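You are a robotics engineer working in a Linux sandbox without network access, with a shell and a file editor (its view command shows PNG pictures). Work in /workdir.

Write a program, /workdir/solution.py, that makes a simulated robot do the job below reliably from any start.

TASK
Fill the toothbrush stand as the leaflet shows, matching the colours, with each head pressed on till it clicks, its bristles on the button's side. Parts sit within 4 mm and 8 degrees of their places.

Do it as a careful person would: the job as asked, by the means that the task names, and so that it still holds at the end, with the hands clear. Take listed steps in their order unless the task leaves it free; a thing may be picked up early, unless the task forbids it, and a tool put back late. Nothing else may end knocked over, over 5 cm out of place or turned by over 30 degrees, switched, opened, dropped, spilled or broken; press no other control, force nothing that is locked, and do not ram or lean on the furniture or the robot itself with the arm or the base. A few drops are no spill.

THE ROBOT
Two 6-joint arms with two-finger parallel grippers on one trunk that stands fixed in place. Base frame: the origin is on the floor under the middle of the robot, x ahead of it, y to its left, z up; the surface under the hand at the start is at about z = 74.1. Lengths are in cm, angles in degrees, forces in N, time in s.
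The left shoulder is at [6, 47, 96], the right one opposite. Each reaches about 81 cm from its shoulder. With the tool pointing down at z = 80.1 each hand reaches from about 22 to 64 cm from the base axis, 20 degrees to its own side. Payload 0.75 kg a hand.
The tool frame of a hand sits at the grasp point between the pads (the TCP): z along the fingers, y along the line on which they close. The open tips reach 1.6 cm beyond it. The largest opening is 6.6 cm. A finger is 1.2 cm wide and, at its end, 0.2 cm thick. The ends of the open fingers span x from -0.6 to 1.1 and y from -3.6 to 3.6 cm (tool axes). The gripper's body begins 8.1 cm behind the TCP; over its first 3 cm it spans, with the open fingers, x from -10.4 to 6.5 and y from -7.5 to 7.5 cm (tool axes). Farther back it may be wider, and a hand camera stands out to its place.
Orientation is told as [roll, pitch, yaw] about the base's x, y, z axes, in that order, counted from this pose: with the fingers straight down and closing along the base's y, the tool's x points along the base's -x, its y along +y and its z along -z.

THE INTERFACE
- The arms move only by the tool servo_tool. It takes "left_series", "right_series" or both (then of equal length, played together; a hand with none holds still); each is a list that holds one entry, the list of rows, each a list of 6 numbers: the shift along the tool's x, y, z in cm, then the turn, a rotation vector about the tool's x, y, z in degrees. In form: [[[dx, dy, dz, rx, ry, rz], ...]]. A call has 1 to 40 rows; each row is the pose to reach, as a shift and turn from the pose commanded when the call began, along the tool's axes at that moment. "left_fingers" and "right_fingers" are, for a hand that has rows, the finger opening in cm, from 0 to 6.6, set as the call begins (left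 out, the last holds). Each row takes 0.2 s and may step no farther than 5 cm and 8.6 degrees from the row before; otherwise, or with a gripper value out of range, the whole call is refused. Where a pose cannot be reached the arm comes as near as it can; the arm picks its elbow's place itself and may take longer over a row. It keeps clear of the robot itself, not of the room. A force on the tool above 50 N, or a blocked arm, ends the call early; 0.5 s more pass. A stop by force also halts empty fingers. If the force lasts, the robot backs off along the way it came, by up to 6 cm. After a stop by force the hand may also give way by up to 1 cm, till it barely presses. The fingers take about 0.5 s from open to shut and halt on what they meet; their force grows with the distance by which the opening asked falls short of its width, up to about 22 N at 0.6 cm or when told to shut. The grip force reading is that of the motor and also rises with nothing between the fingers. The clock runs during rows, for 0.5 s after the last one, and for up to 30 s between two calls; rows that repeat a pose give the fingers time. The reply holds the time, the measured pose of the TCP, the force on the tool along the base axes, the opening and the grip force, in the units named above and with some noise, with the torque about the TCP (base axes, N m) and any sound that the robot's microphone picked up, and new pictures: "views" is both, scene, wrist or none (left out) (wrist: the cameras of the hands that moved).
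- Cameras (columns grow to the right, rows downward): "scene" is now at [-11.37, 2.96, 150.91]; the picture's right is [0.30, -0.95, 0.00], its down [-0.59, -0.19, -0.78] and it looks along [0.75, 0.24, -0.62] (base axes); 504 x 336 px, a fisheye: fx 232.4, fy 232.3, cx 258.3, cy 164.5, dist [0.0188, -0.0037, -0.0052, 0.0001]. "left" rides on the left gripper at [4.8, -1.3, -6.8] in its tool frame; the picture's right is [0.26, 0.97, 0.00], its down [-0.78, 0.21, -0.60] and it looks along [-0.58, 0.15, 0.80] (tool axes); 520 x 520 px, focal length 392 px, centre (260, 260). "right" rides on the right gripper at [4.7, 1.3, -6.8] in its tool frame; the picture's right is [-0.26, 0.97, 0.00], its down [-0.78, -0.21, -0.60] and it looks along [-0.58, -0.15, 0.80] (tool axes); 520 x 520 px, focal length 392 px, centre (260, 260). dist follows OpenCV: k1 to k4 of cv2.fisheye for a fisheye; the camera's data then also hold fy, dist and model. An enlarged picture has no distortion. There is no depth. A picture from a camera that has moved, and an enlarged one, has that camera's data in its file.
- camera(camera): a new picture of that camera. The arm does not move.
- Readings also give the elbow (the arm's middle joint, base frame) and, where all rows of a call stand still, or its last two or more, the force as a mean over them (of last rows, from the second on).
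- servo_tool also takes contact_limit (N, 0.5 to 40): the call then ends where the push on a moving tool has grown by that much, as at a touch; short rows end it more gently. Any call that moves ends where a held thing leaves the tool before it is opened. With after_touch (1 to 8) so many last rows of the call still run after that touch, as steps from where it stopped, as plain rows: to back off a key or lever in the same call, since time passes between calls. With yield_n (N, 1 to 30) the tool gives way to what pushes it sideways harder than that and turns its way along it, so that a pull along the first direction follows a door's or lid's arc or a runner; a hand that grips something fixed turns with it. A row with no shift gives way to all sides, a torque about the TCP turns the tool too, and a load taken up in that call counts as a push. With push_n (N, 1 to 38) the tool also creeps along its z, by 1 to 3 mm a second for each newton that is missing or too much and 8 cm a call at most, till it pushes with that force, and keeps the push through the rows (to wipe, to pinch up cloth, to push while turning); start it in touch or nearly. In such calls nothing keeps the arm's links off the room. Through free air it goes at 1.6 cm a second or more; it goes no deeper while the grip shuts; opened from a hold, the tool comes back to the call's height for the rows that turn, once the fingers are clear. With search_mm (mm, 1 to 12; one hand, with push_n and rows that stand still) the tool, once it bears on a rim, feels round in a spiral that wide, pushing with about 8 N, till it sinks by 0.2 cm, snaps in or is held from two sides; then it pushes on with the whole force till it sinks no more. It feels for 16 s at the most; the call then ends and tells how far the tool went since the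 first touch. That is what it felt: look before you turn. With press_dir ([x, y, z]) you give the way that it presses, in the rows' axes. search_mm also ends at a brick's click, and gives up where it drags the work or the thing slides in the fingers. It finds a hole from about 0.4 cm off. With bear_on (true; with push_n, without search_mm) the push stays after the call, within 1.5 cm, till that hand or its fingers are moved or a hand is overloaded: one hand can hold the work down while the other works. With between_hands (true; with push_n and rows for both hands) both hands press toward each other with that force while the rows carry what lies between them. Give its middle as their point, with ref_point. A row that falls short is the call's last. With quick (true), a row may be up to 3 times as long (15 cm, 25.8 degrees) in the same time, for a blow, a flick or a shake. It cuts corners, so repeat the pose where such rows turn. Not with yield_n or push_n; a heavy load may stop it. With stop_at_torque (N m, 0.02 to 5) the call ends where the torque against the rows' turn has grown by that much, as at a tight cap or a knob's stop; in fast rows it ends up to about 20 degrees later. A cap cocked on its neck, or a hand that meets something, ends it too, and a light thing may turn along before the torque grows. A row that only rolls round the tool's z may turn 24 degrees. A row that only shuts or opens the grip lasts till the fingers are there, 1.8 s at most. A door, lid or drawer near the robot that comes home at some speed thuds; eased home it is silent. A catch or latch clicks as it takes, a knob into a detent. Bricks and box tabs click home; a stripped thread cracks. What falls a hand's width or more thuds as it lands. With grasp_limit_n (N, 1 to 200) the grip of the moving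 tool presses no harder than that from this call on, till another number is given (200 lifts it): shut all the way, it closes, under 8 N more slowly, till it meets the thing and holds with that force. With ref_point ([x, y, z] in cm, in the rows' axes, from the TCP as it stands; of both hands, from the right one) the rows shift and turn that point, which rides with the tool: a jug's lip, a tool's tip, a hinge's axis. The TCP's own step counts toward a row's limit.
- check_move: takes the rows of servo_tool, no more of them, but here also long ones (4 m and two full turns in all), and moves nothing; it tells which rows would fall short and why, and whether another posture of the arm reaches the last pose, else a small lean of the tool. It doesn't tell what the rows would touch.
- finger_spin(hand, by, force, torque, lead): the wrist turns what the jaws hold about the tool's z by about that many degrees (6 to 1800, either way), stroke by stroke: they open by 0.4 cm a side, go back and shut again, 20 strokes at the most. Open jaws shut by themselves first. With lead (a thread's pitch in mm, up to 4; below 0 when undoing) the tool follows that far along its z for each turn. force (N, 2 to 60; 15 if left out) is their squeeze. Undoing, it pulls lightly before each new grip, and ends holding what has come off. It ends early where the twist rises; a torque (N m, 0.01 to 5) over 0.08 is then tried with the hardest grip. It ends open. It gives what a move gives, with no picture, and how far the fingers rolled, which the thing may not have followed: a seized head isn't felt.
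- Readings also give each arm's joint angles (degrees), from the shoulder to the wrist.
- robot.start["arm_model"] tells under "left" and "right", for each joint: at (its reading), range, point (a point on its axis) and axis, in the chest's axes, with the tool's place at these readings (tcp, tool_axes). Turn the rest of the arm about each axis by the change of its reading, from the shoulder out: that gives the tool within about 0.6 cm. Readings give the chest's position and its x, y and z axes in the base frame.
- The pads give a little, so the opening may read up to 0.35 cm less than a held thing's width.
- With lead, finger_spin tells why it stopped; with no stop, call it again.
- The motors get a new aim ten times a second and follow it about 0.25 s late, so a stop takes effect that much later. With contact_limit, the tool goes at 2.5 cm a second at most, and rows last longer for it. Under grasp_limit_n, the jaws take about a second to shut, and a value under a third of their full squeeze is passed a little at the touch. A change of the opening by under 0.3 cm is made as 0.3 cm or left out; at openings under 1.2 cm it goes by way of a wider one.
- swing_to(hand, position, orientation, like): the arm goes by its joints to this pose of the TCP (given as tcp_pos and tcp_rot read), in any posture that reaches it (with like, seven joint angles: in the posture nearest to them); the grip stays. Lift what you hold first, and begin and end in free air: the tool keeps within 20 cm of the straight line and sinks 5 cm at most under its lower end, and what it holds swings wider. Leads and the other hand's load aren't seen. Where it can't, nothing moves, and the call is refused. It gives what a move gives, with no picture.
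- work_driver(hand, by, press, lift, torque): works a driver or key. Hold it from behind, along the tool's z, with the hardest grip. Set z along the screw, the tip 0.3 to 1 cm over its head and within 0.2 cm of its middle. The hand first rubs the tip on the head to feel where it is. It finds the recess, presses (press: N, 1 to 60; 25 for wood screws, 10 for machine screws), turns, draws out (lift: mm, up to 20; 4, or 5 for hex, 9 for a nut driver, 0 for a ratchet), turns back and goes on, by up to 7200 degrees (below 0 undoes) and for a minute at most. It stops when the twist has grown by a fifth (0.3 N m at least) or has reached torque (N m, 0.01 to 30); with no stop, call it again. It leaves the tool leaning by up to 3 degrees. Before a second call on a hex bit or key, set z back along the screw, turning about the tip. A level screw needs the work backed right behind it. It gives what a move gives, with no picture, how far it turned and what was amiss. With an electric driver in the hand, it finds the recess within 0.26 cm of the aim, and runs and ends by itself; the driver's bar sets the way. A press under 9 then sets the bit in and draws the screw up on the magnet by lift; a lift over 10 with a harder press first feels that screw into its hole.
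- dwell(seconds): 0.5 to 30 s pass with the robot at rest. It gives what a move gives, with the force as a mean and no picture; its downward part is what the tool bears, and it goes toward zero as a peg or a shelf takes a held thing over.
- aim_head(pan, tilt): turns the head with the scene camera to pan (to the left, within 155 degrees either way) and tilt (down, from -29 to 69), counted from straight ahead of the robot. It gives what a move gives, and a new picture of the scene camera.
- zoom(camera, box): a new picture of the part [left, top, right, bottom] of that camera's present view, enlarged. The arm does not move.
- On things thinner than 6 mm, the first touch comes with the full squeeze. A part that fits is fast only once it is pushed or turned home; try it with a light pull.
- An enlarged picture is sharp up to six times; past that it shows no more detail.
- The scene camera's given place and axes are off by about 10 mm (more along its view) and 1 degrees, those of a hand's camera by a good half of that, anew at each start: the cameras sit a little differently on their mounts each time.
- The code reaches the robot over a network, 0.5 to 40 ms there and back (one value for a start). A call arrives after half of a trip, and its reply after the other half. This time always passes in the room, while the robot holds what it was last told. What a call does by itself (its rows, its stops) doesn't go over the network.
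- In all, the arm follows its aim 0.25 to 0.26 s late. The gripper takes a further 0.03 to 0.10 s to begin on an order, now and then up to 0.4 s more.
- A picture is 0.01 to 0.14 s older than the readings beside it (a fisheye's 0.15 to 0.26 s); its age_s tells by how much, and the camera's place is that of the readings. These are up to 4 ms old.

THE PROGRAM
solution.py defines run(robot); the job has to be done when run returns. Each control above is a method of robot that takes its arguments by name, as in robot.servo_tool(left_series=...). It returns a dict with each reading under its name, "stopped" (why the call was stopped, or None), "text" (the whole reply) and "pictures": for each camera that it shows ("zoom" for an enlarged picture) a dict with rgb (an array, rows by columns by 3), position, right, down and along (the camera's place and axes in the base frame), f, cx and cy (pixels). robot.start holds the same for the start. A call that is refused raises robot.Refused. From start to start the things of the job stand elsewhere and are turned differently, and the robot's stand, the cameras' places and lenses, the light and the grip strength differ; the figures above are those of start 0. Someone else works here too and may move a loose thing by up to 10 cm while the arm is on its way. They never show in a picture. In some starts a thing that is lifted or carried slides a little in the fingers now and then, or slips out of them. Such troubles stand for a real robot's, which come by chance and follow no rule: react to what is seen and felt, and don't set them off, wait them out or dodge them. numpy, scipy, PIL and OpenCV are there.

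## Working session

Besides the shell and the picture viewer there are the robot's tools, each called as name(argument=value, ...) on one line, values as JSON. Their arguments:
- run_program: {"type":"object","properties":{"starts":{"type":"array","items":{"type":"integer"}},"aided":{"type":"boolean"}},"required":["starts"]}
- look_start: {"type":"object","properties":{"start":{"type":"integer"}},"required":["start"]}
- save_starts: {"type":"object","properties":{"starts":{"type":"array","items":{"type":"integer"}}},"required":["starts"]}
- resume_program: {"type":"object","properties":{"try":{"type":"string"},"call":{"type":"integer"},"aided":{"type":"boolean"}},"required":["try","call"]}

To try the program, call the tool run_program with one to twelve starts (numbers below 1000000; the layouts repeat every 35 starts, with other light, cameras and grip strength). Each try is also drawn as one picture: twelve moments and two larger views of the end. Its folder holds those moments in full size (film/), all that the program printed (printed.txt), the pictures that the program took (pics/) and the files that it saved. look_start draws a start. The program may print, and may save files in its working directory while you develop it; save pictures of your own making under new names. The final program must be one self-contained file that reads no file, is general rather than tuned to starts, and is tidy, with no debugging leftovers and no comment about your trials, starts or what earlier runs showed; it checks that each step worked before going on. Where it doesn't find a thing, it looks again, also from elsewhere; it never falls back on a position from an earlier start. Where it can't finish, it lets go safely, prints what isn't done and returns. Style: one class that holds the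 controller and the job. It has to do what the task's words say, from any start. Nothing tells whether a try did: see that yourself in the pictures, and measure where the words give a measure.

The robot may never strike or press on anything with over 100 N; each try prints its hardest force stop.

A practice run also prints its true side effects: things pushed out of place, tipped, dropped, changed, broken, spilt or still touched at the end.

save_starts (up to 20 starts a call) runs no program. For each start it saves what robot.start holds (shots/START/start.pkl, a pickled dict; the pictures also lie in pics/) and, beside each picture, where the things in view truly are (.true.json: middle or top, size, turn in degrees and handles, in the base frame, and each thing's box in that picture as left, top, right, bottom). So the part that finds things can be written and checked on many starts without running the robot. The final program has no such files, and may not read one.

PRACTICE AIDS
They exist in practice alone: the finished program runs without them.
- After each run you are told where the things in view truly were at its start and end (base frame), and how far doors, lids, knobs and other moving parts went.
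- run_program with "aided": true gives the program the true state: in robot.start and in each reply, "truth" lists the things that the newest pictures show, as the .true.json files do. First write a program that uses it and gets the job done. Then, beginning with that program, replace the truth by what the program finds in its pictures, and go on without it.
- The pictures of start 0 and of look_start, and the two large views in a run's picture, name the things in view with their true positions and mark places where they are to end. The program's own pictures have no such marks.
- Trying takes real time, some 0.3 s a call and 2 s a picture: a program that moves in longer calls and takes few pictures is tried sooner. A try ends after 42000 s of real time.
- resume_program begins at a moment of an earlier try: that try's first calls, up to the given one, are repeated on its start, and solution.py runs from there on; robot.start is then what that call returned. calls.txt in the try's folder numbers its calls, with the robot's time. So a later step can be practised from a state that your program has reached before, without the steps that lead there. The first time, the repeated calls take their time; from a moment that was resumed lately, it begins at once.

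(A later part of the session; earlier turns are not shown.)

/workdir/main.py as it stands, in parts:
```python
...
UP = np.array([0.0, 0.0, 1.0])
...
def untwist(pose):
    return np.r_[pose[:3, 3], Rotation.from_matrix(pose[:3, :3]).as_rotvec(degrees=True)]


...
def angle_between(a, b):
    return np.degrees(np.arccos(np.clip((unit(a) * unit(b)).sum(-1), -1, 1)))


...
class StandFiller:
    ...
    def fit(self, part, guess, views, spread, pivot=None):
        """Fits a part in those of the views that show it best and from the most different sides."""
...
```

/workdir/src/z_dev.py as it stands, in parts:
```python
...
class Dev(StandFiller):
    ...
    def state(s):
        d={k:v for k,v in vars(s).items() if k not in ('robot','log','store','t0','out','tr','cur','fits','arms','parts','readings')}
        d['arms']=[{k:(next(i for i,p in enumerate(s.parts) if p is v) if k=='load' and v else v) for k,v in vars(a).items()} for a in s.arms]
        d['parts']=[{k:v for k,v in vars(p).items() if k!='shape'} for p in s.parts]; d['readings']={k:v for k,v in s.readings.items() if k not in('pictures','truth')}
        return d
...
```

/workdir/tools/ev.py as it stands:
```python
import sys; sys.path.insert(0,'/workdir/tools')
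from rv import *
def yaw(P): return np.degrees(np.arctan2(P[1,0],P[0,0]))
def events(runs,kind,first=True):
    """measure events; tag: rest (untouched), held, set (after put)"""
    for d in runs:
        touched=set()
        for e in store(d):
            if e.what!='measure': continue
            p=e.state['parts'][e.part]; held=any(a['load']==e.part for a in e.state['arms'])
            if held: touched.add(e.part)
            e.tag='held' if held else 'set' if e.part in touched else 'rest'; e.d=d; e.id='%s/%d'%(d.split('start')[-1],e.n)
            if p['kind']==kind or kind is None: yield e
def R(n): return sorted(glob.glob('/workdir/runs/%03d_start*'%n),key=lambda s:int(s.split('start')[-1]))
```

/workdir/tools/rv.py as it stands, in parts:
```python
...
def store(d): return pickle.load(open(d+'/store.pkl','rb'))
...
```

run_program(starts=[36,40,44,46,16,18,7,8,14,45], aided=true)

```text
start 36: the program ran to its end; ended at 1653 s after 1123 calls; force stops 0; side effects: none; picture: runs/020_start36/film.png
truly, at the start (base frame, cm): blue toothbrush handle middle [48.7, -34.5, 81.5], turned -97.0 degrees; blue marker ring middle [37.5, -20.9, 74.3], turned -29.0 degrees; brush head cover middle [60.1, 9.7, 77.9], turned 122.0 degrees; pink toothbrush handle middle [53.1, 3.4, 81.5], turned -97.0 degrees; pink marker ring middle [35.4, -4.6, 74.3], turned 125.0 degrees; brush head cover middle [27.7, -33.7, 77.9], turned 36.0 degrees; green toothbrush handle middle [49.3, -29.3, 81.5], turned -97.0 degrees; green marker ring middle [38.4, 0.6, 74.3], turned 74.0 degrees; brush head cover middle [31.7, 16.1, 77.9], turned 32.0 degrees; yellow toothbrush handle middle [53.7, 8.5, 81.5], turned -97.0 degrees; yellow marker ring middle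 [34.1, -11.0, 74.3], turned 95.0 degrees; brush head cover middle [25.6, -27.4, 74.4], turned 87.0 degrees; mint toothpaste tube middle [41.5, 23.3, 80.4], turned 115.0 degrees; dental floss dispenser middle [27.9, -14.8, 75.5], turned 113.0 degrees; sand timer middle [30.0, -1.2, 77.1], turned 7.0 degrees; tooth mug middle [45.5, -41.6, 77.7], turned 9.0 degrees
truly, at the end (base frame, cm): blue toothbrush handle middle [45.9, -2.4, 82.0], turned -95.0 degrees; blue marker ring middle [45.8, -2.3, 87.1], turned 27.0 degrees; brush head cover middle [46.0, -2.3, 90.2], turned 113.0 degrees; pink toothbrush handle middle [45.1, -9.0, 82.0], turned -95.0 degrees; pink marker ring middle [45.1, -9.0, 87.1], turned 109.0 degrees; brush head cover middle [44.3, -15.4, 90.2], turned 53.0 degrees; green toothbrush handle middle [44.3, -15.4, 82.0], turned -98.0 degrees; green marker ring middle [44.3, -15.4, 87.1], turned 82.0 degrees; brush head cover middle [45.2, -9.0, 90.2], turned -39.0 degrees; yellow toothbrush handle middle [43.6, -22.0, 82.0], turned -97.0 degrees; yellow marker ring middle [43.6, -22.0, 87.1], turned 88.0 degrees; brush head cover middle [43.6, -21.9, 90.2], turned 22.0 degrees; mint toothpaste tube middle [51.8, -3.1, 80.9], turned -97.0 degrees; dental floss dispenser middle [51.1, -9.7, 76.8], turned 109.0 degrees; sand timer middle [50.4, -16.1, 78.5], turned -14.0 degrees; tooth mug middle [49.6, -22.7, 78.2], turned -71.0 degrees
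The stand is filled.

start 40: the program ran to its end; ended at 1066 s after 544 calls; force stops 0; side effects: ts paste broken; picture: runs/020_start40/film.png
truly, at the start (base frame, cm): blue toothbrush handle middle [46.3, -31.3, 82.1], turned -99.0 degrees; blue marker ring middle [34.0, -2.2, 74.9], turned 174.0 degrees; brush head cover middle [29.5, 15.4, 75.1], turned 79.0 degrees; pink toothbrush handle middle [52.7, 7.8, 82.1], turned -99.0 degrees; pink marker ring middle [37.8, -7.2, 74.9], turned 105.0 degrees; brush head cover middle [28.9, -33.9, 79.4], turned -1.0 degrees; green toothbrush handle middle [47.2, -26.0, 82.1], turned -99.0 degrees; green marker ring middle [37.8, -2.3, 74.9], turned -162.0 degrees; brush head cover middle [55.9, 24.8, 79.4], turned 102.0 degrees; yellow toothbrush handle middle [53.5, 13.1, 82.1], turned -99.0 degrees; yellow marker ring middle [33.4, -18.8, 74.9], turned 50.0 degrees; brush head cover middle [55.4, -18.5, 78.6], turned 174.0 degrees; mint toothpaste tube middle [67.5, 14.1, 80.3], turned -55.0 degrees; dental floss dispenser middle [27.2, -8.2, 76.1], turned -162.0 degrees; sand timer middle [68.1, 20.7, 77.8], turned 2.0 degrees; tooth mug middle [42.5, -38.2, 78.3], turned -54.0 degrees
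truly, at the end (base frame, cm): blue toothbrush handle middle [46.3, -31.3, 82.1], turned -99.0 degrees; blue marker ring middle [34.0, -2.2, 74.9], turned 174.0 degrees; brush head cover middle [29.5, 15.4, 75.1], turned 79.0 degrees; pink toothbrush handle middle [52.7, 7.8, 82.1], turned -99.0 degrees; pink marker ring middle [37.8, -7.2, 74.9], turned 105.0 degrees; brush head cover middle [28.9, -33.9, 79.4], turned -1.0 degrees; green toothbrush handle middle [47.2, -26.0, 82.1], turned -99.0 degrees; green marker ring middle [37.8, -2.3, 74.9], turned -162.0 degrees; brush head cover middle [55.9, 24.8, 79.4], turned 102.0 degrees; yellow toothbrush handle middle [34.3, -12.2, 82.1], turned -114.0 degrees; yellow marker ring middle [33.4, -18.8, 74.9], turned 50.0 degrees; brush head cover middle [55.4, -18.5, 78.6], turned 174.0 degrees; mint toothpaste tube middle [68.0, 15.4, 80.3], turned -52.0 degrees; dental floss dispenser middle [49.9, -5.7, 77.5], turned -169.0 degrees; sand timer middle [48.9, -12.4, 79.1], turned 5.0 degrees; tooth mug middle [47.8, -18.9, 78.9], turned -113.0 degrees
Trying again: the fingers missed the tube.
Trying again: the fingers missed the tube.
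Trying again: the fingers missed the tube.
Trying again: the fingers missed the tube.
Trying again: the fingers missed the tube.
Trying again: the fingers missed the tube.
Not done: no way is left to go on; the tube is not in its place; the blue handle is not in its place; the pink handle is not in its place; the green handle is not in its place; the yellow handle is not in its place; the blue ring is not in its place; the pink ring is not in its place; the green ring is not in its place; the yellow ring is not in its place; the head is not in its place; the head is not in its place; the head is not in its place; the head is not in its place; the cover is not in its place; the cover is not in its place; the cover is not in its place; the cover is not in its place.

start 44: the program ran to its end; ended at 1716 s after 1190 calls; force stops 0; side effects: none; picture: runs/020_start44/film.png
truly, at the start (base frame, cm): blue toothbrush handle middle [58.3, -12.9, 81.6], turned -76.0 degrees; brush head cover middle [57.1, 18.9, 78.2], turned 90.0 degrees; pink toothbrush handle middle [48.6, 24.6, 81.6], turned -76.0 degrees; pink marker ring middle [42.3, 24.0, 74.8], turned 77.0 degrees; brush head cover middle [36.2, -18.4, 78.2], turned -38.0 degrees; green toothbrush handle middle [57.0, -7.8, 81.6], turned -76.0 degrees; green marker ring middle [41.6, -8.4, 74.8], turned -99.0 degrees; brush head cover middle [33.3, 32.8, 79.0], turned 134.0 degrees; yellow toothbrush handle middle [47.3, 29.7, 81.6], turned -76.0 degrees; brush head cover middle [30.5, 1.5, 74.8], turned -75.0 degrees; mint toothpaste tube middle [53.6, 41.9, 79.7], turned 95.0 degrees; dental floss dispenser middle [40.5, -29.4, 75.8], turned 5.0 degrees; sand timer middle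 [24.1, 29.9, 77.4], turned -45.0 degrees; tooth mug middle [60.4, -26.6, 78.0], turned -118.0 degrees; new brush head middle [34.6, 21.0, 77.7], turned -76.0 degrees; new brush head middle [33.3, 26.1, 77.7], turned -76.0 degrees
truly, at the end (base frame, cm): blue toothbrush handle middle [44.4, 15.8, 82.1], turned -74.0 degrees; blue marker ring middle [44.4, 15.8, 87.0], turned -161.0 degrees; brush head cover middle [47.4, 3.8, 89.9], turned 109.0 degrees; pink toothbrush handle middle [45.9, 9.8, 82.1], turned -74.0 degrees; brush head cover middle [45.9, 9.8, 89.9], turned -44.0 degrees; green toothbrush handle middle [47.5, 3.8, 82.1], turned -76.0 degrees; brush head cover middle [44.4, 15.8, 89.9], turned 118.0 degrees; yellow toothbrush handle middle [49.1, -2.4, 82.1], turned -75.0 degrees; yellow marker ring middle [49.1, -2.3, 87.0], turned 176.0 degrees; brush head cover middle [49.1, -2.3, 89.9], turned -97.0 degrees; mint toothpaste tube middle [49.8, 17.4, 81.1], turned 105.0 degrees; dental floss dispenser middle [51.5, 11.3, 77.2], turned 31.0 degrees; sand timer middle [53.1, 5.2, 78.7], turned 30.0 degrees; tooth mug middle [54.6, -0.8, 78.5], turned -128.0 degrees; new brush head middle [44.3, 15.8, 90.8], turned -74.0 degrees; new brush head middle [49.0, -2.4, 90.8], turned -76.0 degrees
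Trying again: the pink ring is not where it was.
The stand is filled.

start 46: the program ran to its end; ended at 4176 s after 2815 calls; force stops 0; side effects: none; picture: runs/020_start46/film.png
truly, at the start (base frame, cm): blue toothbrush handle middle [57.6, -11.5, 80.9], turned -76.0 degrees; blue marker ring middle [40.1, 24.4, 74.4], turned -44.0 degrees; brush head cover middle [33.4, 39.7, 78.5], turned -133.0 degrees; pink toothbrush handle middle [47.7, 26.7, 80.9], turned -76.0 degrees; pink marker ring middle [42.0, -5.7, 74.4], turned 114.0 degrees; brush head cover middle [66.9, -14.3, 74.4], turned 103.0 degrees; green toothbrush handle middle [56.2, -6.3, 80.9], turned -76.0 degrees; green marker ring middle [51.2, -11.0, 74.4], turned -112.0 degrees; brush head cover middle [28.9, 9.9, 77.6], turned 131.0 degrees; yellow toothbrush handle middle [46.4, 31.9, 80.9], turned -76.0 degrees; yellow marker ring middle [48.6, -8.2, 74.4], turned 19.0 degrees; brush head cover middle [30.8, -1.2, 77.6], turned -65.0 degrees; mint toothpaste tube middle [23.6, 33.0, 79.1], turned -94.0 degrees; dental floss dispenser middle [43.7, -24.5, 76.2], turned -126.0 degrees; sand timer middle [44.0, 35.8, 77.7], turned -9.0 degrees; tooth mug middle [54.2, -26.1, 77.5], turned -121.0 degrees
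truly, at the end (base frame, cm): blue toothbrush handle middle [43.9, 17.3, 81.3], turned -75.0 degrees; blue marker ring middle [44.0, 17.3, 86.0], turned -18.0 degrees; brush head cover middle [43.9, 17.2, 88.8], turned -156.0 degrees; pink toothbrush handle middle [45.4, 11.5, 81.3], turned -75.0 degrees; pink marker ring middle [45.5, 11.5, 86.0], turned 85.0 degrees; brush head cover middle [66.9, -14.3, 74.4], turned 103.0 degrees; green toothbrush handle middle [46.9, 5.8, 81.3], turned -76.0 degrees; green marker ring middle [46.9, 5.8, 86.0], turned -171.0 degrees; brush head cover middle [45.5, 11.5, 88.8], turned 116.0 degrees; yellow toothbrush handle middle [48.3, 0.1, 81.3], turned -75.0 degrees; yellow marker ring middle [48.3, 0.1, 86.0], turned 22.0 degrees; brush head cover middle [46.9, 5.8, 88.8], turned -148.0 degrees; mint toothpaste tube middle [49.3, 18.6, 80.4], turned 101.0 degrees; dental floss dispenser middle [50.7, 13.0, 76.7], turned 60.0 degrees; sand timer middle [52.2, 7.1, 78.2], turned 3.0 degrees; tooth mug middle [53.6, 1.5, 78.0], turned -144.0 degrees
Trying again: the cover is not where it was.
Trying again: the cover is not where it was.
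Trying again: the cover is not where it was.
Trying again: the cover is not where it was.
Trying again: the cover is not where it was.
Trying again: the cover is not where it was.
Not done: no way is left to go on; the cover is not in its place.

start 16: the program ran to its end; ended at 1673 s after 1123 calls; force stops 0; side effects: none; picture: runs/020_start16/film.png
truly, at the start (base frame, cm): blue toothbrush handle middle [47.6, -24.9, 82.6], turned -103.0 degrees; blue marker ring middle [32.5, -8.5, 75.4], turned 70.0 degrees; brush head cover middle [44.3, 28.4, 80.1], turned -19.0 degrees; pink toothbrush handle middle [56.0, 11.9, 82.6], turned -103.0 degrees; pink marker ring middle [36.2, -13.6, 75.9], turned -176.0 degrees; brush head cover middle [57.8, -11.6, 79.2], turned -141.0 degrees; green toothbrush handle middle [48.8, -19.9, 82.6], turned -103.0 degrees; green marker ring middle [49.6, 14.7, 75.9], turned 26.0 degrees; brush head cover middle [52.9, 31.3, 80.1], turned 137.0 degrees; yellow toothbrush handle middle [57.2, 16.9, 82.6], turned -103.0 degrees; yellow marker ring middle [36.6, -1.4, 75.9], turned 117.0 degrees; brush head cover middle [38.6, -25.2, 80.1], turned 64.0 degrees; mint toothpaste tube middle [62.2, 27.5, 81.6], turned 157.0 degrees; dental floss dispenser middle [56.5, -39.5, 76.9], turned 42.0 degrees; sand timer middle [36.3, 29.2, 78.4], turned 163.0 degrees; tooth mug middle [36.7, -39.1, 78.6], turned 50.0 degrees
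truly, at the end (base frame, cm): blue toothbrush handle middle [48.5, 6.4, 83.1], turned -103.0 degrees; blue marker ring middle [48.5, 6.5, 87.9], turned 173.0 degrees; brush head cover middle [44.3, -11.6, 90.8], turned 89.0 degrees; pink toothbrush handle middle [47.1, 0.3, 83.1], turned -103.0 degrees; pink marker ring middle [47.1, 0.3, 87.9], turned -158.0 degrees; brush head cover middle [47.1, 0.2, 90.8], turned -172.0 degrees; green toothbrush handle middle [45.8, -5.6, 83.1], turned -102.0 degrees; brush head cover middle [48.6, 6.4, 90.8], turned 109.0 degrees; yellow toothbrush handle middle [44.4, -11.6, 83.1], turned -103.0 degrees; yellow marker ring middle [44.4, -11.6, 87.9], turned 117.0 degrees; brush head cover middle [45.8, -5.5, 90.8], turned 93.0 degrees; mint toothpaste tube middle [54.0, 5.1, 82.1], turned -100.0 degrees; dental floss dispenser middle [52.6, -0.9, 78.2], turned 75.0 degrees; sand timer middle [51.3, -6.8, 79.8], turned 32.0 degrees; tooth mug middle [49.9, -12.9, 79.5], turned 9.0 degrees; new brush head middle [47.0, 0.3, 91.7], turned -102.0 degrees
Trying again: the yellow handle has slid in the fingers.
The stand is filled.

start 18: the program ran to its end; ended at 1808 s after 1212 calls; force stops 0; side effects: none; picture: runs/020_start18/film.png
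truly, at the start (base frame, cm): blue toothbrush handle middle [57.9, -24.5, 82.5], turned -81.0 degrees; blue marker ring middle [40.0, 7.7, 75.3], turned -93.0 degrees; brush head cover middle [57.0, 18.5, 78.9], turned 177.0 degrees; pink toothbrush handle middle [51.7, 15.1, 82.5], turned -81.0 degrees; pink marker ring middle [49.9, -19.2, 75.3], turned 77.0 degrees; brush head cover middle [73.5, -21.0, 78.9], turned 104.0 degrees; green toothbrush handle middle [57.1, -19.1, 82.5], turned -81.0 degrees; green marker ring middle [35.4, -0.8, 74.8], turned -81.0 degrees; brush head cover middle [29.0, 7.9, 75.4], turned 101.0 degrees; yellow toothbrush handle middle [50.8, 20.5, 82.5], turned -81.0 degrees; yellow marker ring middle [40.8, -10.2, 75.3], turned -85.0 degrees; brush head cover middle [60.3, -29.8, 79.8], turned 1.0 degrees; mint toothpaste tube middle [30.6, 4.9, 80.6], turned -69.0 degrees; dental floss dispenser middle [35.1, -17.8, 75.8], turned -77.0 degrees; sand timer middle [37.3, 30.9, 79.0], turned 59.0 degrees; tooth mug middle [48.0, -40.7, 78.7], turned -160.0 degrees
truly, at the end (base frame, cm): blue toothbrush handle middle [46.5, 6.7, 83.0], turned -80.0 degrees; blue marker ring middle [46.5, 6.7, 88.2], turned -83.0 degrees; brush head cover middle [46.5, 6.7, 91.2], turned 154.0 degrees; pink toothbrush handle middle [47.4, 0.2, 83.0], turned -81.0 degrees; pink marker ring middle [47.5, 0.2, 88.2], turned -2.0 degrees; brush head cover middle [47.4, 0.2, 91.2], turned 125.0 degrees; green toothbrush handle middle [48.6, -6.2, 83.0], turned -81.0 degrees; brush head cover middle [49.6, -12.8, 91.2], turned 100.0 degrees; yellow toothbrush handle middle [49.6, -12.8, 83.0], turned -81.0 degrees; yellow marker ring middle [49.6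, -12.8, 88.2], turned -104.0 degrees; brush head cover middle [48.5, -6.3, 91.2], turned 16.0 degrees; mint toothpaste tube middle [52.4, 7.7, 81.9], turned -77.0 degrees; dental floss dispenser middle [53.5, 1.1, 77.8], turned -179.0 degrees; sand timer middle [54.5, -5.4, 79.5], turned -52.0 degrees; tooth mug middle [55.5, -11.8, 79.2], turned -173.0 degrees; new brush head middle [48.5, -6.2, 92.2], turned -81.0 degrees
Trying again: the pink ring is not where it was.
The stand is filled.

start 7: the program ran to its end; ended at 2217 s after 1304 calls; force stops 0; side effects: ts cover1 on the floor; picture: runs/020_start7/film.png
truly, at the start (base frame, cm): blue toothbrush handle middle [42.4, -39.6, 83.0], turned -103.0 degrees; blue marker ring middle [35.9, -9.5, 75.7], turned -19.0 degrees; brush head cover middle [37.0, 12.7, 80.3], turned -118.0 degrees; pink toothbrush handle middle [50.6, -2.3, 83.0], turned -103.0 degrees; pink marker ring middle [36.6, -33.4, 75.7], turned 87.0 degrees; brush head cover middle [22.1, -32.4, 79.4], turned 154.0 degrees; green toothbrush handle middle [43.5, -34.5, 83.0], turned -103.0 degrees; brush head cover middle [63.0, 14.5, 79.4], turned -166.0 degrees; yellow toothbrush handle middle [51.8, 2.7, 83.0], turned -103.0 degrees; yellow marker ring middle [32.4, -5.2, 75.7], turned 53.0 degrees; brush head cover middle [32.2, -38.4, 80.3], turned -4.0 degrees; mint toothpaste tube middle [29.9, 7.6, 81.0], turned -119.0 degrees; dental floss dispenser middle [24.8, -18.7, 76.9], turned -139.0 degrees; sand timer middle [31.6, 0.5, 78.5], turned 171.0 degrees; tooth mug middle [53.4, -44.8, 78.3], turned 175.0 degrees; new brush head middle [36.8, 0.7, 78.8], turned -103.0 degrees
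truly, at the end (base frame, cm): blue toothbrush handle middle [43.0, -7.2, 83.5], turned -101.0 degrees; blue marker ring middle [43.0, -7.1, 88.8], turned 14.0 degrees; brush head cover middle [41.5, -13.7, 91.8], turned 171.0 degrees; pink toothbrush handle middle [41.5, -13.7, 83.5], turned -103.0 degrees; green toothbrush handle middle [40.0, -20.3, 83.5], turned -104.0 degrees; green marker ring middle [40.1, -20.3, 88.8], turned 80.0 degrees; brush head cover middle [43.0, -7.2, 91.8], turned 164.0 degrees; yellow toothbrush handle middle [38.6, -26.7, 83.5], turned -104.0 degrees; yellow marker ring middle [38.6, -26.7, 88.8], turned 43.0 degrees; brush head cover middle [40.1, -20.2, 91.8], turned 32.0 degrees; mint toothpaste tube middle [48.9, -8.6, 82.5], turned -101.0 degrees; dental floss dispenser middle [47.5, -15.0, 78.3], turned -138.0 degrees; sand timer middle [45.9, -21.5, 80.0], turned 147.0 degrees; tooth mug middle [44.6, -28.0, 79.7], turned 106.0 degrees; new brush head middle [41.4, -13.7, 92.8], turned -103.0 degrees; new brush head middle [42.9, -7.1, 92.8], turned -101.0 degrees
Trying again: the right arm stopped early (stopped in row 16 (right hand): the held thing left the tool; the commanded pose is now the measured one).
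Not done: no way is left to go on; the cover is not in its place.

start 8: the program did not end by itself; ended at 34491 s after 24906 calls; force stops 0; side effects: ts head2 is still touched; picture: runs/020_start8/film.png
truly, at the start (base frame, cm): blue toothbrush handle middle [50.9, -21.3, 82.7], turned -87.0 degrees; blue marker ring middle [33.5, 0.5, 75.2], turned -178.0 degrees; brush head cover middle [39.4, 28.1, 79.9], turned -146.0 degrees; pink toothbrush handle middle [49.2, 19.0, 82.7], turned -87.0 degrees; pink marker ring middle [42.2, -19.5, 75.2], turned 112.0 degrees; brush head cover middle [28.3, 3.8, 79.0], turned -24.0 degrees; green toothbrush handle middle [50.7, -15.9, 82.7], turned -87.0 degrees; green marker ring middle [35.7, 11.0, 75.2], turned -87.0 degrees; brush head cover middle [27.8, 22.3, 79.0], turned -46.0 degrees; yellow toothbrush handle middle [48.9, 24.5, 82.7], turned -87.0 degrees; yellow marker ring middle [37.8, -12.2, 75.2], turned -115.0 degrees; brush head cover middle [37.1, -33.5, 79.9], turned 121.0 degrees; mint toothpaste tube middle [49.8, 37.7, 81.6], turned -29.0 degrees; dental floss dispenser middle [50.4, -33.3, 77.3], turned 180.0 degrees; sand timer middle [56.1, 21.5, 78.2], turned -134.0 degrees; tooth mug middle [66.5, -24.8, 77.9], turned 116.0 degrees
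truly, at the end (base frame, cm): blue toothbrush handle middle [42.8, 11.5, 83.2], turned -88.0 degrees; blue marker ring middle [50.3, -34.5, 75.2], turned 91.0 degrees; brush head cover middle [39.4, 27.9, 79.9], turned -146.0 degrees; pink toothbrush handle middle [43.3, 4.6, 83.2], turned -87.0 degrees; pink marker ring middle [42.2, -19.6, 75.2], turned 112.0 degrees; brush head cover middle [51.3, -18.7, 79.9], turned -53.0 degrees; green toothbrush handle middle [35.2, 2.8, 76.3], turned 6.0 degrees; green marker ring middle [35.8, 10.8, 75.2], turned -87.0 degrees; brush head cover middle [27.8, 22.3, 79.0], turned -46.0 degrees; yellow toothbrush handle middle [43.8, -9.2, 83.2], turned -87.0 degrees; yellow marker ring middle [49.9, 24.9, 75.2], turned -170.0 degrees; brush head cover middle [37.2, -33.6, 79.9], turned 121.0 degrees; mint toothpaste tube middle [49.2, 11.8, 82.2], turned 94.0 degrees; dental floss dispenser middle [49.5, 5.0, 77.8], turned -177.0 degrees; sand timer middle [49.9, -2.1, 79.6], turned -71.0 degrees; tooth mug middle [50.1, -9.0, 79.3], turned 77.0 degrees
Trying again: the green handle is not to be made out in the fingers.
Trying again: the right arm stopped early (stopped in row 11 (right hand): the arm was blocked; the commanded pose is now the measured one).
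Trying again: the green handle does not sit right.

start 14: the program ran to its end; ended at 1702 s after 1195 calls; force stops 0; side effects: none; picture: runs/020_start14/film.png
truly, at the start (base frame, cm): blue toothbrush handle middle [54.0, -15.6, 81.6], turned -87.0 degrees; blue marker ring middle [41.3, 21.8, 74.4], turned -125.0 degrees; brush head cover middle [35.4, 32.3, 78.9], turned 38.0 degrees; pink toothbrush handle middle [51.7, 22.4, 81.6], turned -87.0 degrees; pink marker ring middle [48.7, -13.8, 74.4], turned -108.0 degrees; brush head cover middle [42.2, -20.6, 78.9], turned 128.0 degrees; green toothbrush handle middle [53.7, -10.4, 81.6], turned -87.0 degrees; green marker ring middle [38.8, 7.3, 74.4], turned 148.0 degrees; brush head cover middle [40.7, 31.9, 78.9], turned -119.0 degrees; yellow toothbrush handle middle [51.4, 27.6, 81.6], turned -87.0 degrees; yellow marker ring middle [40.4, 12.7, 74.4], turned 6.0 degrees; brush head cover middle [29.9, 0.5, 78.1], turned -100.0 degrees; mint toothpaste tube middle [60.1, 30.0, 79.8], turned -121.0 degrees; dental floss dispenser middle [42.4, -28.5, 76.4], turned -138.0 degrees; sand timer middle [29.4, 9.1, 77.3], turned -77.0 degrees; tooth mug middle [52.0, -29.6, 77.8], turned -74.0 degrees
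truly, at the end (base frame, cm): blue toothbrush handle middle [45.6, 15.6, 82.2], turned -84.0 degrees; blue marker ring middle [45.6, 15.5, 87.5], turned -156.0 degrees; brush head cover middle [46.1, 8.9, 90.5], turned 68.0 degrees; pink toothbrush handle middle [46.1, 8.9, 82.2], turned -86.0 degrees; pink marker ring middle [46.1, 8.9, 87.5], turned 149.0 degrees; brush head cover middle [46.8, -4.5, 90.5], turned 159.0 degrees; green toothbrush handle middle [46.4, 2.2, 82.2], turned -87.0 degrees; green marker ring middle [46.4, 2.2, 87.5], turned 150.0 degrees; brush head cover middle [46.5, 2.2, 90.5], turned 168.0 degrees; yellow toothbrush handle middle [46.8, -4.5, 82.2], turned -86.0 degrees; yellow marker ring middle [46.8, -4.5, 87.5], turned -32.0 degrees; brush head cover middle [45.7, 15.6, 90.5], turned -73.0 degrees; mint toothpaste tube middle [51.8, 15.9, 81.1], turned -83.0 degrees; dental floss dispenser middle [52.3, 9.2, 76.9], turned -57.0 degrees; sand timer middle [52.7, 2.7, 78.6], turned -48.0 degrees; tooth mug middle [53.0, -4.0, 78.4], turned -135.0 degrees
The stand is filled.

start 45: the program ran to its end; ended at 1658 s after 1145 calls; force stops 0; side effects: none; picture: runs/020_start45/film.png
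truly, at the start (base frame, cm): blue toothbrush handle middle [48.6, -26.7, 82.6], turned -93.0 degrees; blue marker ring middle [34.8, 1.9, 75.7], turned -8.0 degrees; brush head cover middle [50.4, 33.4, 80.0], turned 136.0 degrees; pink toothbrush handle middle [50.9, 13.5, 82.6], turned -93.0 degrees; pink marker ring middle [34.5, -6.5, 75.7], turned 18.0 degrees; brush head cover middle [51.5, -34.9, 80.0], turned 147.0 degrees; green toothbrush handle middle [48.9, -21.3, 82.6], turned -93.0 degrees; green marker ring middle [43.9, 17.0, 75.7], turned 130.0 degrees; brush head cover middle [28.6, 10.8, 79.2], turned -66.0 degrees; yellow toothbrush handle middle [51.2, 19.0, 82.6], turned -93.0 degrees; yellow marker ring middle [39.6, -19.2, 75.7], turned -149.0 degrees; brush head cover middle [58.2, -32.1, 79.2], turned -76.0 degrees; mint toothpaste tube middle [44.1, 33.2, 81.6], turned 152.0 degrees; dental floss dispenser middle [55.8, -21.7, 76.8], turned 179.0 degrees; sand timer middle [57.6, 12.9, 78.4], turned -14.0 degrees; tooth mug middle [27.6, -30.8, 78.1], turned 145.0 degrees
truly, at the end (base frame, cm): blue toothbrush handle middle [44.1, 6.0, 83.1], turned -94.0 degrees; blue marker ring middle [44.0, 6.0, 88.1], turned -11.0 degrees; brush head cover middle [44.1, 6.1, 91.1], turned 94.0 degrees; pink toothbrush handle middle [43.7, -0.4, 83.1], turned -93.0 degrees; pink marker ring middle [43.7, -0.4, 88.1], turned 41.0 degrees; brush head cover middle [43.4, -6.8, 91.1], turned -154.0 degrees; green toothbrush handle middle [43.4, -6.7, 83.1], turned -93.0 degrees; green marker ring middle [43.4, -6.7, 88.1], turned 172.0 degrees; brush head cover middle [43.7, -0.3, 91.1], turned -151.0 degrees; yellow toothbrush handle middle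 [43.0, -13.0, 83.1], turned -93.0 degrees; yellow marker ring middle [43.1, -13.0, 88.1], turned 135.0 degrees; brush head cover middle [43.0, -13.0, 91.1], turned -49.0 degrees; mint toothpaste tube middle [50.0, 5.7, 82.1], turned 81.0 degrees; dental floss dispenser middle [49.6, -0.7, 78.1], turned 83.0 degrees; sand timer middle [49.2, -7.0, 79.7], turned -4.0 degrees; tooth mug middle [48.9, -13.4, 79.5], turned 54.0 degrees
Not done: the head on the yellow handle may sit askew.
```

```bash
cd /workdir; du -sh runs/020_start8; tail -qn1 runs/020_*/dev.txt | cut -c1-100; grep -n "CARRY\|TROUBLE\|width\|detect" runs/020_start40/dev.txt | cut -c1-150 | head -40
```

```text
4.8G	runs/020_start8
#1195 1701s cpu 187 real 2290
#1123 1672s cpu 182 real 2270
#1212 1807s cpu 207 real 2397
#1123 1652s cpu 188 real 2176
#544 1066s cpu 135 real 1223
#1190 1715s cpu 200 real 2268
#1145 1657s cpu 197 real 2272
#2815 4176s cpu 477 real 4944
#1304 2217s cpu 209 real 2720
#24906 34491s     lift [0.85 0.59 1.81] [3.0, -5.9, -2.4]
2:#79 185s detect 31 views: 
3:#79 185s CARRY floss right cost 0.3 grip h4.4 tilt 15 from [27.08 -8.23 73.7 ] tilt 0.4 yaw -2
8:#89 229s   width 3.49 200 32.8
22:#124 262s CARRY mug right cost 0.6 grip h6.2 tilt 15 from [ 42.46 -38.19  74.55] tilt 0.1 yaw 0
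27:#134 279s   width 5.06 200 32.7
46:#176 332s CARRY timer left cost 2.6 grip h8.1 tilt 45 from [68.05 20.8  73.57] tilt 0.1 yaw 2
51:#186 350s   width 2.69 200 33.8
68:#225 399s CARRY yellow handle left cost 0.1 grip h7.4 tilt 30 from [53.48 13.24 74.44] tilt 0.2 yaw -8
73:#235 418s   width 2.82 200 32.9
83:#265 453s CARRY tube left cost 6.4 grip h4.9 tilt 38 from [67.38 14.23 73.66] tilt 0.4 yaw 36
88:#275 474s   width 2.18 15 13.2
89:#275 474s TROUBLE RuntimeError: the fingers missed the tube
90:#302 538s detect 7 views: tube [67.43 14.38 73.61] tilt 1.3 yaw -138
91:#302 538s CARRY tube left cost 6.3 grip h4.9 tilt 40 from [67.43 14.38 73.61] tilt 1.3 yaw -138
96:#312 558s   width 2.18 15 13.7
97:#312 558s TROUBLE RuntimeError: the fingers missed the tube
98:#340 622s detect 7 views: tube [67.5  14.41 73.7 ] tilt 0.4 yaw 38
99:#340 622s CARRY tube left cost 6.5 grip h4.8 tilt 43 from [67.5  14.41 73.7 ] tilt 0.4 yaw 38
104:#350 643s   width 2.11 15 14.2
105:#350 643s TROUBLE RuntimeError: the fingers missed the tube
106:#377 700s detect 7 views: tube [67.71 14.86 73.62] tilt 0.8 yaw -140
107:#377 700s CARRY tube left cost 6.4 grip h4.9 tilt 39 from [67.71 14.86 73.62] tilt 0.8 yaw -140
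112:#387 721s   width 2.11 15 13.0
113:#387 721s TROUBLE RuntimeError: the fingers missed the tube
114:#415 781s detect 7 views: tube [67.7  15.3  73.63] tilt 0.8 yaw -136
115:#415 781s CARRY tube left cost 6.3 grip h4.8 tilt 42 from [67.7  15.3  73.63] tilt 0.8 yaw -136
120:#425 803s   width 2.08 15 14.4
121:#425 803s TROUBLE RuntimeError: the fingers missed the tube
122:#453 876s detect 7 views: tube [67.77 15.36 73.68] tilt 0.6 yaw -138
123:#453 876s CARRY tube left cost 6.4 grip h4.8 tilt 45 from [67.77 15.36 73.68] tilt 0.6 yaw -138
128:#463 897s   width 2.08 15 14.9
129:#463 897s TROUBLE RuntimeError: the fingers missed the tube
130:#489 948s detect 7 views: tube [67.94 15.69 73.64] tilt 0.6 yaw 43
131:#516 1004s detect 9 views: tube [67.96 15.7  73.68] tilt 0.6 yaw -138
132:#544 1066s detect 9 views: tube [67.85 15.75 73.71] tilt 1.4 yaw 46
```

```bash
cd /workdir && export OMP_NUM_THREADS=1 OPENBLAS_NUM_THREADS=1 && ls runs/020_start8; (cd runs/020_start8/pics; ls | awk -F_ '$1>420' | xargs rm -f); python3 - <<'E'
import sys; sys.path.insert(0,'/workdir/tools')
from ev import *
import os
for d in R(17)+R(18)+R(20):
    if not os.path.exists(d+'/store.pkl'): continue
    last=-99
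    for e in events([d],'tube'):
        if e.tag=='held':
            a=[a for a in e.state['arms'] if a['load'] is not None][0]; r=e.state['readings']; G=inv(a['hold']); p=e.state['parts'][e.part]
            if e.n-last>25: print('\n',d[-11:],'w%.2f f%.0f head %.0f tilt %.0f tcp z %.1f'%(r[a['name']+'_width']/e.state['size'],r[a['name']+'_gripper_force'],np.degrees(np.arccos(abs(G[0,1]))),angle_between(-G[:3,2],UP),G[2,3]),end=' | ')
            last=e.n; t=untwist(inv(p['pose'])@e.fit.pose) if e.fit else np.zeros(6); print('%.1f/%.1f'%(t[2],norm(t[3:5])),end=' ')
E
```

```text
calls.txt
dev.txt
film
film.png
pano10006.jpg
pano10049.jpg
pano10092.jpg
pano10135.jpg
pano10178.jpg
pano1019.jpg
pano10221.jpg
pano10264.jpg
pano10307.jpg
pano10350.jpg
pano10393.jpg
pano10436.jpg
pano10479.jpg
pano10522.jpg
pano10565.jpg
pano10608.jpg
pano1062.jpg
pano10651.jpg
pano10694.jpg
pano10737.jpg
pano10780.jpg
pano10823.jpg
pano10866.jpg
pano10909.jpg
pano10952.jpg
pano10995.jpg
pano11038.jpg
pano1105.jpg
pano11081.jpg
pano11124.jpg
pano11167.jpg
pano11210.jpg
pano11253.jpg
pano11296.jpg
pano11339.jpg
pano11382.jpg
pano11425.jpg
pano11468.jpg
pano1148.jpg
pano11511.jpg
pano11554.jpg
pano11597.jpg
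pano11640.jpg
pano11683.jpg
pano117.jpg
pano11726.jpg
pano11769.jpg
pano11812.jpg
pano11855.jpg
pano11898.jpg
pano1191.jpg
pano11941.jpg
pano11984.jpg
pano12027.jpg
pano12070.jpg
pano12113.jpg
pano12156.jpg
pano12199.jpg
pano12242.jpg
pano12285.jpg
pano12328.jpg
pano1234.jpg
pano12371.jpg
pano12414.jpg
pano12457.jpg
pano12500.jpg
pano12543.jpg
pano12586.jpg
pano12629.jpg
pano12672.jpg
pano12715.jpg
pano12758.jpg
pano1277.jpg
pano12801.jpg
pano12844.jpg
pano12887.jpg
pano12930.jpg
pano12973.jpg
pano13016.jpg
pano13059.jpg
pano13102.jpg
pano13145.jpg
pano13188.jpg
pano1320.jpg
pano13231.jpg
pano13274.jpg
pano13317.jpg
pano13360.jpg
pano13403.jpg
pano13446.jpg
pano13489.jpg
pano13532.jpg
pano13575.jpg
pano13618.jpg
pano1363.jpg
pano13661.jpg
pano13704.jpg
pano13747.jpg
pano13790.jpg
pano13833.jpg
pano13876.jpg
pano13919.jpg
pano13962.jpg
pano14005.jpg
pano14048.jpg
pano1406.jpg
pano14091.jpg
pano14134.jpg
pano14177.jpg
pano14220.jpg
pano14263.jpg
pano14306.jpg
pano14349.jpg
pano14392.jpg
pano14435.jpg
pano14478.jpg
pano1449.jpg
pano14521.jpg
pano14564.jpg
pano14607.jpg
pano14650.jpg
pano14693.jpg
pano14736.jpg
pano14779.jpg
pano14822.jpg
pano14865.jpg
pano14908.jpg
pano1492.jpg
pano14951.jpg
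pano14994.jpg
pano15037.jpg
pano15080.jpg
pano15123.jpg
pano15166.jpg
pano15209.jpg
pano15252.jpg
pano15295.jpg
pano15338.jpg
pano1535.jpg
pano15381.jpg
pano15424.jpg
pano15467.jpg
pano15510.jpg
pano15553.jpg
pano15596.jpg
pano15639.jpg
pano15682.jpg
pano15725.jpg
pano15768.jpg
pano1578.jpg
pano15811.jpg
pano15854.jpg
pano15897.jpg
pano15940.jpg
pano15983.jpg
pano16026.jpg
pano16069.jpg
pano16112.jpg
pano16155.jpg
pano16198.jpg
pano1621.jpg
pano16241.jpg
pano16284.jpg
pano163.jpg
pano16327.jpg
pano16370.jpg
pano16413.jpg
pano16456.jpg
pano16499.jpg
pano16542.jpg
pano16585.jpg
pano16628.jpg
pano1664.jpg
pano16671.jpg
pano16714.jpg
pano16757.jpg
pano16800.jpg
pano16843.jpg
pano16886.jpg
pano16929.jpg
pano16972.jpg
pano17015.jpg
pano17058.jpg
pano1707.jpg
pano17101.jpg
pano17144.jpg
pano17187.jpg
pano17230.jpg
pano17273.jpg
pano17316.jpg
pano17359.jpg
pano17402.jpg
pano17445.jpg
pano17488.jpg
pano1750.jpg
pano17531.jpg
pano17574.jpg
pano17617.jpg
pano17660.jpg
pano17703.jpg
pano17746.jpg
pano17789.jpg
pano17832.jpg
pano17875.jpg
pano17918.jpg
pano1793.jpg
pano17961.jpg
pano18004.jpg
pano18047.jpg
pano18090.jpg
pano18133.jpg
pano18176.jpg
pano18219.jpg
pano18262.jpg
pano18305.jpg
pano18348.jpg
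pano1836.jpg
pano18391.jpg
pano18434.jpg
pano18477.jpg
pano18520.jpg
pano18563.jpg
pano18606.jpg
pano18649.jpg
pano18692.jpg
pano18735.jpg
pano18778.jpg
pano1879.jpg
pano18821.jpg
pano18864.jpg
pano18907.jpg
pano18950.jpg
pano18993.jpg
pano19036.jpg
pano19079.jpg
pano19122.jpg
pano19165.jpg
pano19208.jpg
pano1922.jpg
pano19251.jpg
pano19294.jpg
pano19337.jpg
pano19380.jpg
pano19423.jpg
pano19466.jpg
pano19509.jpg
pano19552.jpg
pano19595.jpg
pano19638.jpg
pano1965.jpg
pano19681.jpg
pano19724.jpg
pano19767.jpg
pano19810.jpg
pano19853.jpg
pano19896.jpg
pano19939.jpg
pano19982.jpg
pano20025.jpg
pano20068.jpg
pano2008.jpg
pano20111.jpg
pano20154.jpg
pano20197.jpg
pano20240.jpg
pano20283.jpg
pano20326.jpg
pano20369.jpg
pano20412.jpg
pano20455.jpg
pano20498.jpg
pano2051.jpg
pano20541.jpg
pano20584.jpg
pano20627.jpg
pano20670.jpg
pano20713.jpg
pano20756.jpg
pano20799.jpg
pano20842.jpg
pano20885.jpg
pano209.jpg
pano20928.jpg
pano2094.jpg
pano20971.jpg
pano21014.jpg
pano21057.jpg
pano21100.jpg
pano21143.jpg
pano21186.jpg
pano21229.jpg
pano21272.jpg
pano21315.jpg
pano21358.jpg
pano2137.jpg
pano21401.jpg
pano21444.jpg
pano21487.jpg
pano21530.jpg
pano21573.jpg
pano21616.jpg
pano21659.jpg
pano21702.jpg
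pano21745.jpg
pano21788.jpg
pano2180.jpg
pano21831.jpg
pano21874.jpg
pano21917.jpg
pano21960.jpg
pano22003.jpg
pano22046.jpg
pano22089.jpg
pano22132.jpg
pano22175.jpg
pano22218.jpg
pano2223.jpg
pano22261.jpg
pano22304.jpg
pano22347.jpg
pano22390.jpg
pano22433.jpg
pano22476.jpg
pano22519.jpg
pano22562.jpg
pano22605.jpg
pano22648.jpg
pano2266.jpg
pano22691.jpg
pano22734.jpg
pano22777.jpg
pano22820.jpg
pano22863.jpg
pano22906.jpg
pano22949.jpg
pano22992.jpg
pano23035.jpg
pano23078.jpg
pano2309.jpg
pano23121.jpg
pano23164.jpg
pano23207.jpg
pano23250.jpg
pano23293.jpg
pano23336.jpg
pano23379.jpg
pano23422.jpg
pano23465.jpg
pano23508.jpg
pano2352.jpg
pano23551.jpg
pano23594.jpg
pano23637.jpg
pano23680.jpg
pano23723.jpg
pano23766.jpg
pano23809.jpg
pano23852.jpg
pano23895.jpg
pano23938.jpg
pano2395.jpg
pano23981.jpg
pano24024.jpg
pano24067.jpg
pano24110.jpg
pano24153.jpg
pano24196.jpg
pano24239.jpg
pano24282.jpg
pano24325.jpg
pano24368.jpg
pano2438.jpg
pano24411.jpg
pano24454.jpg
pano24497.jpg
pano24540.jpg
pano24583.jpg
pano24626.jpg
pano24669.jpg
pano24712.jpg
pano24755.jpg
pano24798.jpg
pano2481.jpg
pano24841.jpg
pano24884.jpg
pano2524.jpg
pano2567.jpg
pano257.jpg
pano2610.jpg
pano2653.jpg
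pano2696.jpg
pano2739.jpg
pano2782.jpg
pano2825.jpg
pano2868.jpg
pano2911.jpg
pano2954.jpg
pano2997.jpg
pano3040.jpg
pano307.jpg
pano3083.jpg
pano3126.jpg
pano3169.jpg
pano3212.jpg
pano3255.jpg
pano3298.jpg
pano3341.jpg
pano3384.jpg
pano3427.jpg
pano3470.jpg
pano3513.jpg
pano3556.jpg
pano3599.jpg
pano361.jpg
pano3642.jpg
pano3685.jpg
pano3728.jpg
pano3771.jpg
pano3814.jpg
pano3857.jpg
pano3900.jpg
pano3943.jpg
pano3986.jpg
pano4029.jpg
pano4072.jpg
pano4115.jpg
pano4158.jpg
pano420.jpg
pano4201.jpg
pano4244.jpg
pano4287.jpg
pano4330.jpg
pano4373.jpg
pano4416.jpg
pano4459.jpg
pano4502.jpg
pano4545.jpg
pano4588.jpg
pano4631.jpg
pano4674.jpg
pano468.jpg
pano4717.jpg
pano4760.jpg
pano4803.jpg
pano4846.jpg
pano4889.jpg
pano4932.jpg
pano4975.jpg
pano5018.jpg
pano5061.jpg
pano510.jpg
pano5104.jpg
pano5147.jpg
pano5190.jpg
pano5233.jpg
pano5276.jpg
pano5319.jpg
pano5362.jpg
pano5405.jpg
pano5448.jpg
pano5491.jpg
pano550.jpg
pano5534.jpg
pano5577.jpg
pano5620.jpg
pano5663.jpg
pano5706.jpg
pano5749.jpg
pano5792.jpg
pano5835.jpg
pano5878.jpg
pano5921.jpg
pano593.jpg
pano5964.jpg
pano6007.jpg
pano6050.jpg
pano6093.jpg
pano6136.jpg
pano6179.jpg
pano6222.jpg
pano6265.jpg
pano6308.jpg
pano634.jpg
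pano6351.jpg
pano6394.jpg
pano6437.jpg
pano6480.jpg
pano6523.jpg
pano6566.jpg
pano6609.jpg
pano6652.jpg
pano6695.jpg
pano6738.jpg
pano675.jpg
pano6781.jpg
pano6824.jpg
pano6867.jpg
pano6910.jpg
pano6953.jpg
pano6996.jpg
pano7.jpg
pano7039.jpg
pano7082.jpg
pano7125.jpg
pano7168.jpg
pano718.jpg
pano7211.jpg
pano7254.jpg
pano7297.jpg
pano7340.jpg
pano7383.jpg
pano7426.jpg
pano7469.jpg
pano7512.jpg
pano7555.jpg
pano7598.jpg
pano761.jpg
pano7641.jpg
pano7684.jpg
pano7727.jpg
pano7770.jpg
pano7813.jpg
pano7856.jpg
pano7899.jpg
pano7942.jpg
pano7985.jpg
pano8028.jpg
pano804.jpg
pano8071.jpg
pano8114.jpg
pano8157.jpg
pano8200.jpg
pano8243.jpg
pano8286.jpg
pano8329.jpg
pano8372.jpg
pano8415.jpg
pano8458.jpg
pano847.jpg
pano8501.jpg
pano8544.jpg
pano8587.jpg
pano8630.jpg
pano8673.jpg
pano8716.jpg
pano8759.jpg
pano8802.jpg
pano8845.jpg
pano8888.jpg
pano890.jpg
pano8931.jpg
pano8974.jpg
pano9017.jpg
pano9060.jpg
pano9103.jpg
pano9146.jpg
pano9189.jpg
pano9232.jpg
pano9275.jpg
pano9318.jpg
pano933.jpg
pano9361.jpg
pano9404.jpg
pano9447.jpg
pano9490.jpg
pano9533.jpg
pano9576.jpg
pano9619.jpg
pano9662.jpg
pano9705.jpg
pano9748.jpg
pano976.jpg
pano9791.jpg
pano9834.jpg
pano9877.jpg
pano9920.jpg
pano9963.jpg
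pics
printed.txt
solution.py

 /018_start1 w3.00 f7 head 90 tilt 45 tcp z 4.8 | 0.1/4.1 -0.0/3.3 0.3/21.8 
 /018_start2 w3.00 f6 head 90 tilt 38 tcp z 4.9 | 0.0/2.1 -0.0/0.7 
 /018_start2 w2.93 f7 head 90 tilt 40 tcp z 4.6 | -0.1/2.3 0.1/5.1 
 /018_start2 w2.93 f6 head 90 tilt 51 tcp z 4.8 | 0.1/10.2 -0.0/0.5 
 /018_start4 w2.71 f8 head 45 tilt 37 tcp z 4.8 | 0.0/0.0 0.1/1.2 
 /018_start4 w2.98 f6 head 90 tilt 37 tcp z 4.8 | 0.1/1.2 0.0/3.0 0.1/8.5 
 /018_start5 w2.66 f8 head 45 tilt 37 tcp z 4.5 | 0.1/0.3 0.0/2.2 
 /018_start5 w2.98 f6 head 90 tilt 37 tcp z 4.7 | -0.1/1.4 -0.0/2.9 0.8/18.0 
 /018_start6 w2.62 f7 head 75 tilt 30 tcp z 4.4 | -0.9/5.6 0.7/5.0 
 /018_start9 w3.05 f7 head 75 tilt 30 tcp z 4.7 | -0.0/0.6 -0.1/0.6 
 018_start10 w2.88 f8 head 90 tilt 30 tcp z 4.6 | 0.0/0.2 -0.0/3.1 0.4/15.8 
 018_start11 w2.99 f6 head 90 tilt 30 tcp z 4.5 | -0.0/0.3 0.0/0.7 
 018_start12 w2.94 f7 head 60 tilt 60 tcp z 4.4 | -0.0/0.6 -0.0/0.7 
 018_start12 w2.94 f8 head 75 tilt 30 tcp z 4.9 | 0.1/1.1 0.1/0.5 
 018_start13 w2.88 f7 head 90 tilt 30 tcp z 4.7 | -0.1/1.0 0.1/2.2 
 /020_start7 w2.83 f12 head 75 tilt 30 tcp z 5.0 | 0.1/0.7 -0.1/0.5 0.0/0.1 
 020_start14 w2.51 f13 head 45 tilt 38 tcp z 4.8 | 0.1/0.3 0.1/0.5 
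 020_start14 w2.71 f13 head 90 tilt 38 tcp z 4.8 | 0.1/1.6 -0.1/0.5 -0.0/0.2 
 020_start16 w2.56 f16 head 75 tilt 30 tcp z 4.8 | 0.1/0.3 0.0/1.4 0.1/0.3 
 020_start18 w2.41 f13 head 30 tilt 45 tcp z 4.9 | 0.1/0.5 -0.0/0.8 -0.0/1.1 0.0/0.8 
 020_start36 w2.85 f15 head 90 tilt 45 tcp z 4.8 | 0.1/0.5 0.0/0.4 -0.0/0.3 0.0/0.2 
 020_start44 w2.70 f14 head 75 tilt 30 tcp z 4.6 | -0.4/2.3 0.2/1.7 0.1/1.3 
 020_start45 w2.76 f12 head 90 tilt 30 tcp z 4.7 | -0.3/2.7 0.2/2.7 0.0/0.3 
 020_start46 w2.75 f15 head 90 tilt 30 tcp z 4.4 | 0.0/1.9 -0.0/0.4 0.0/0.3 
```

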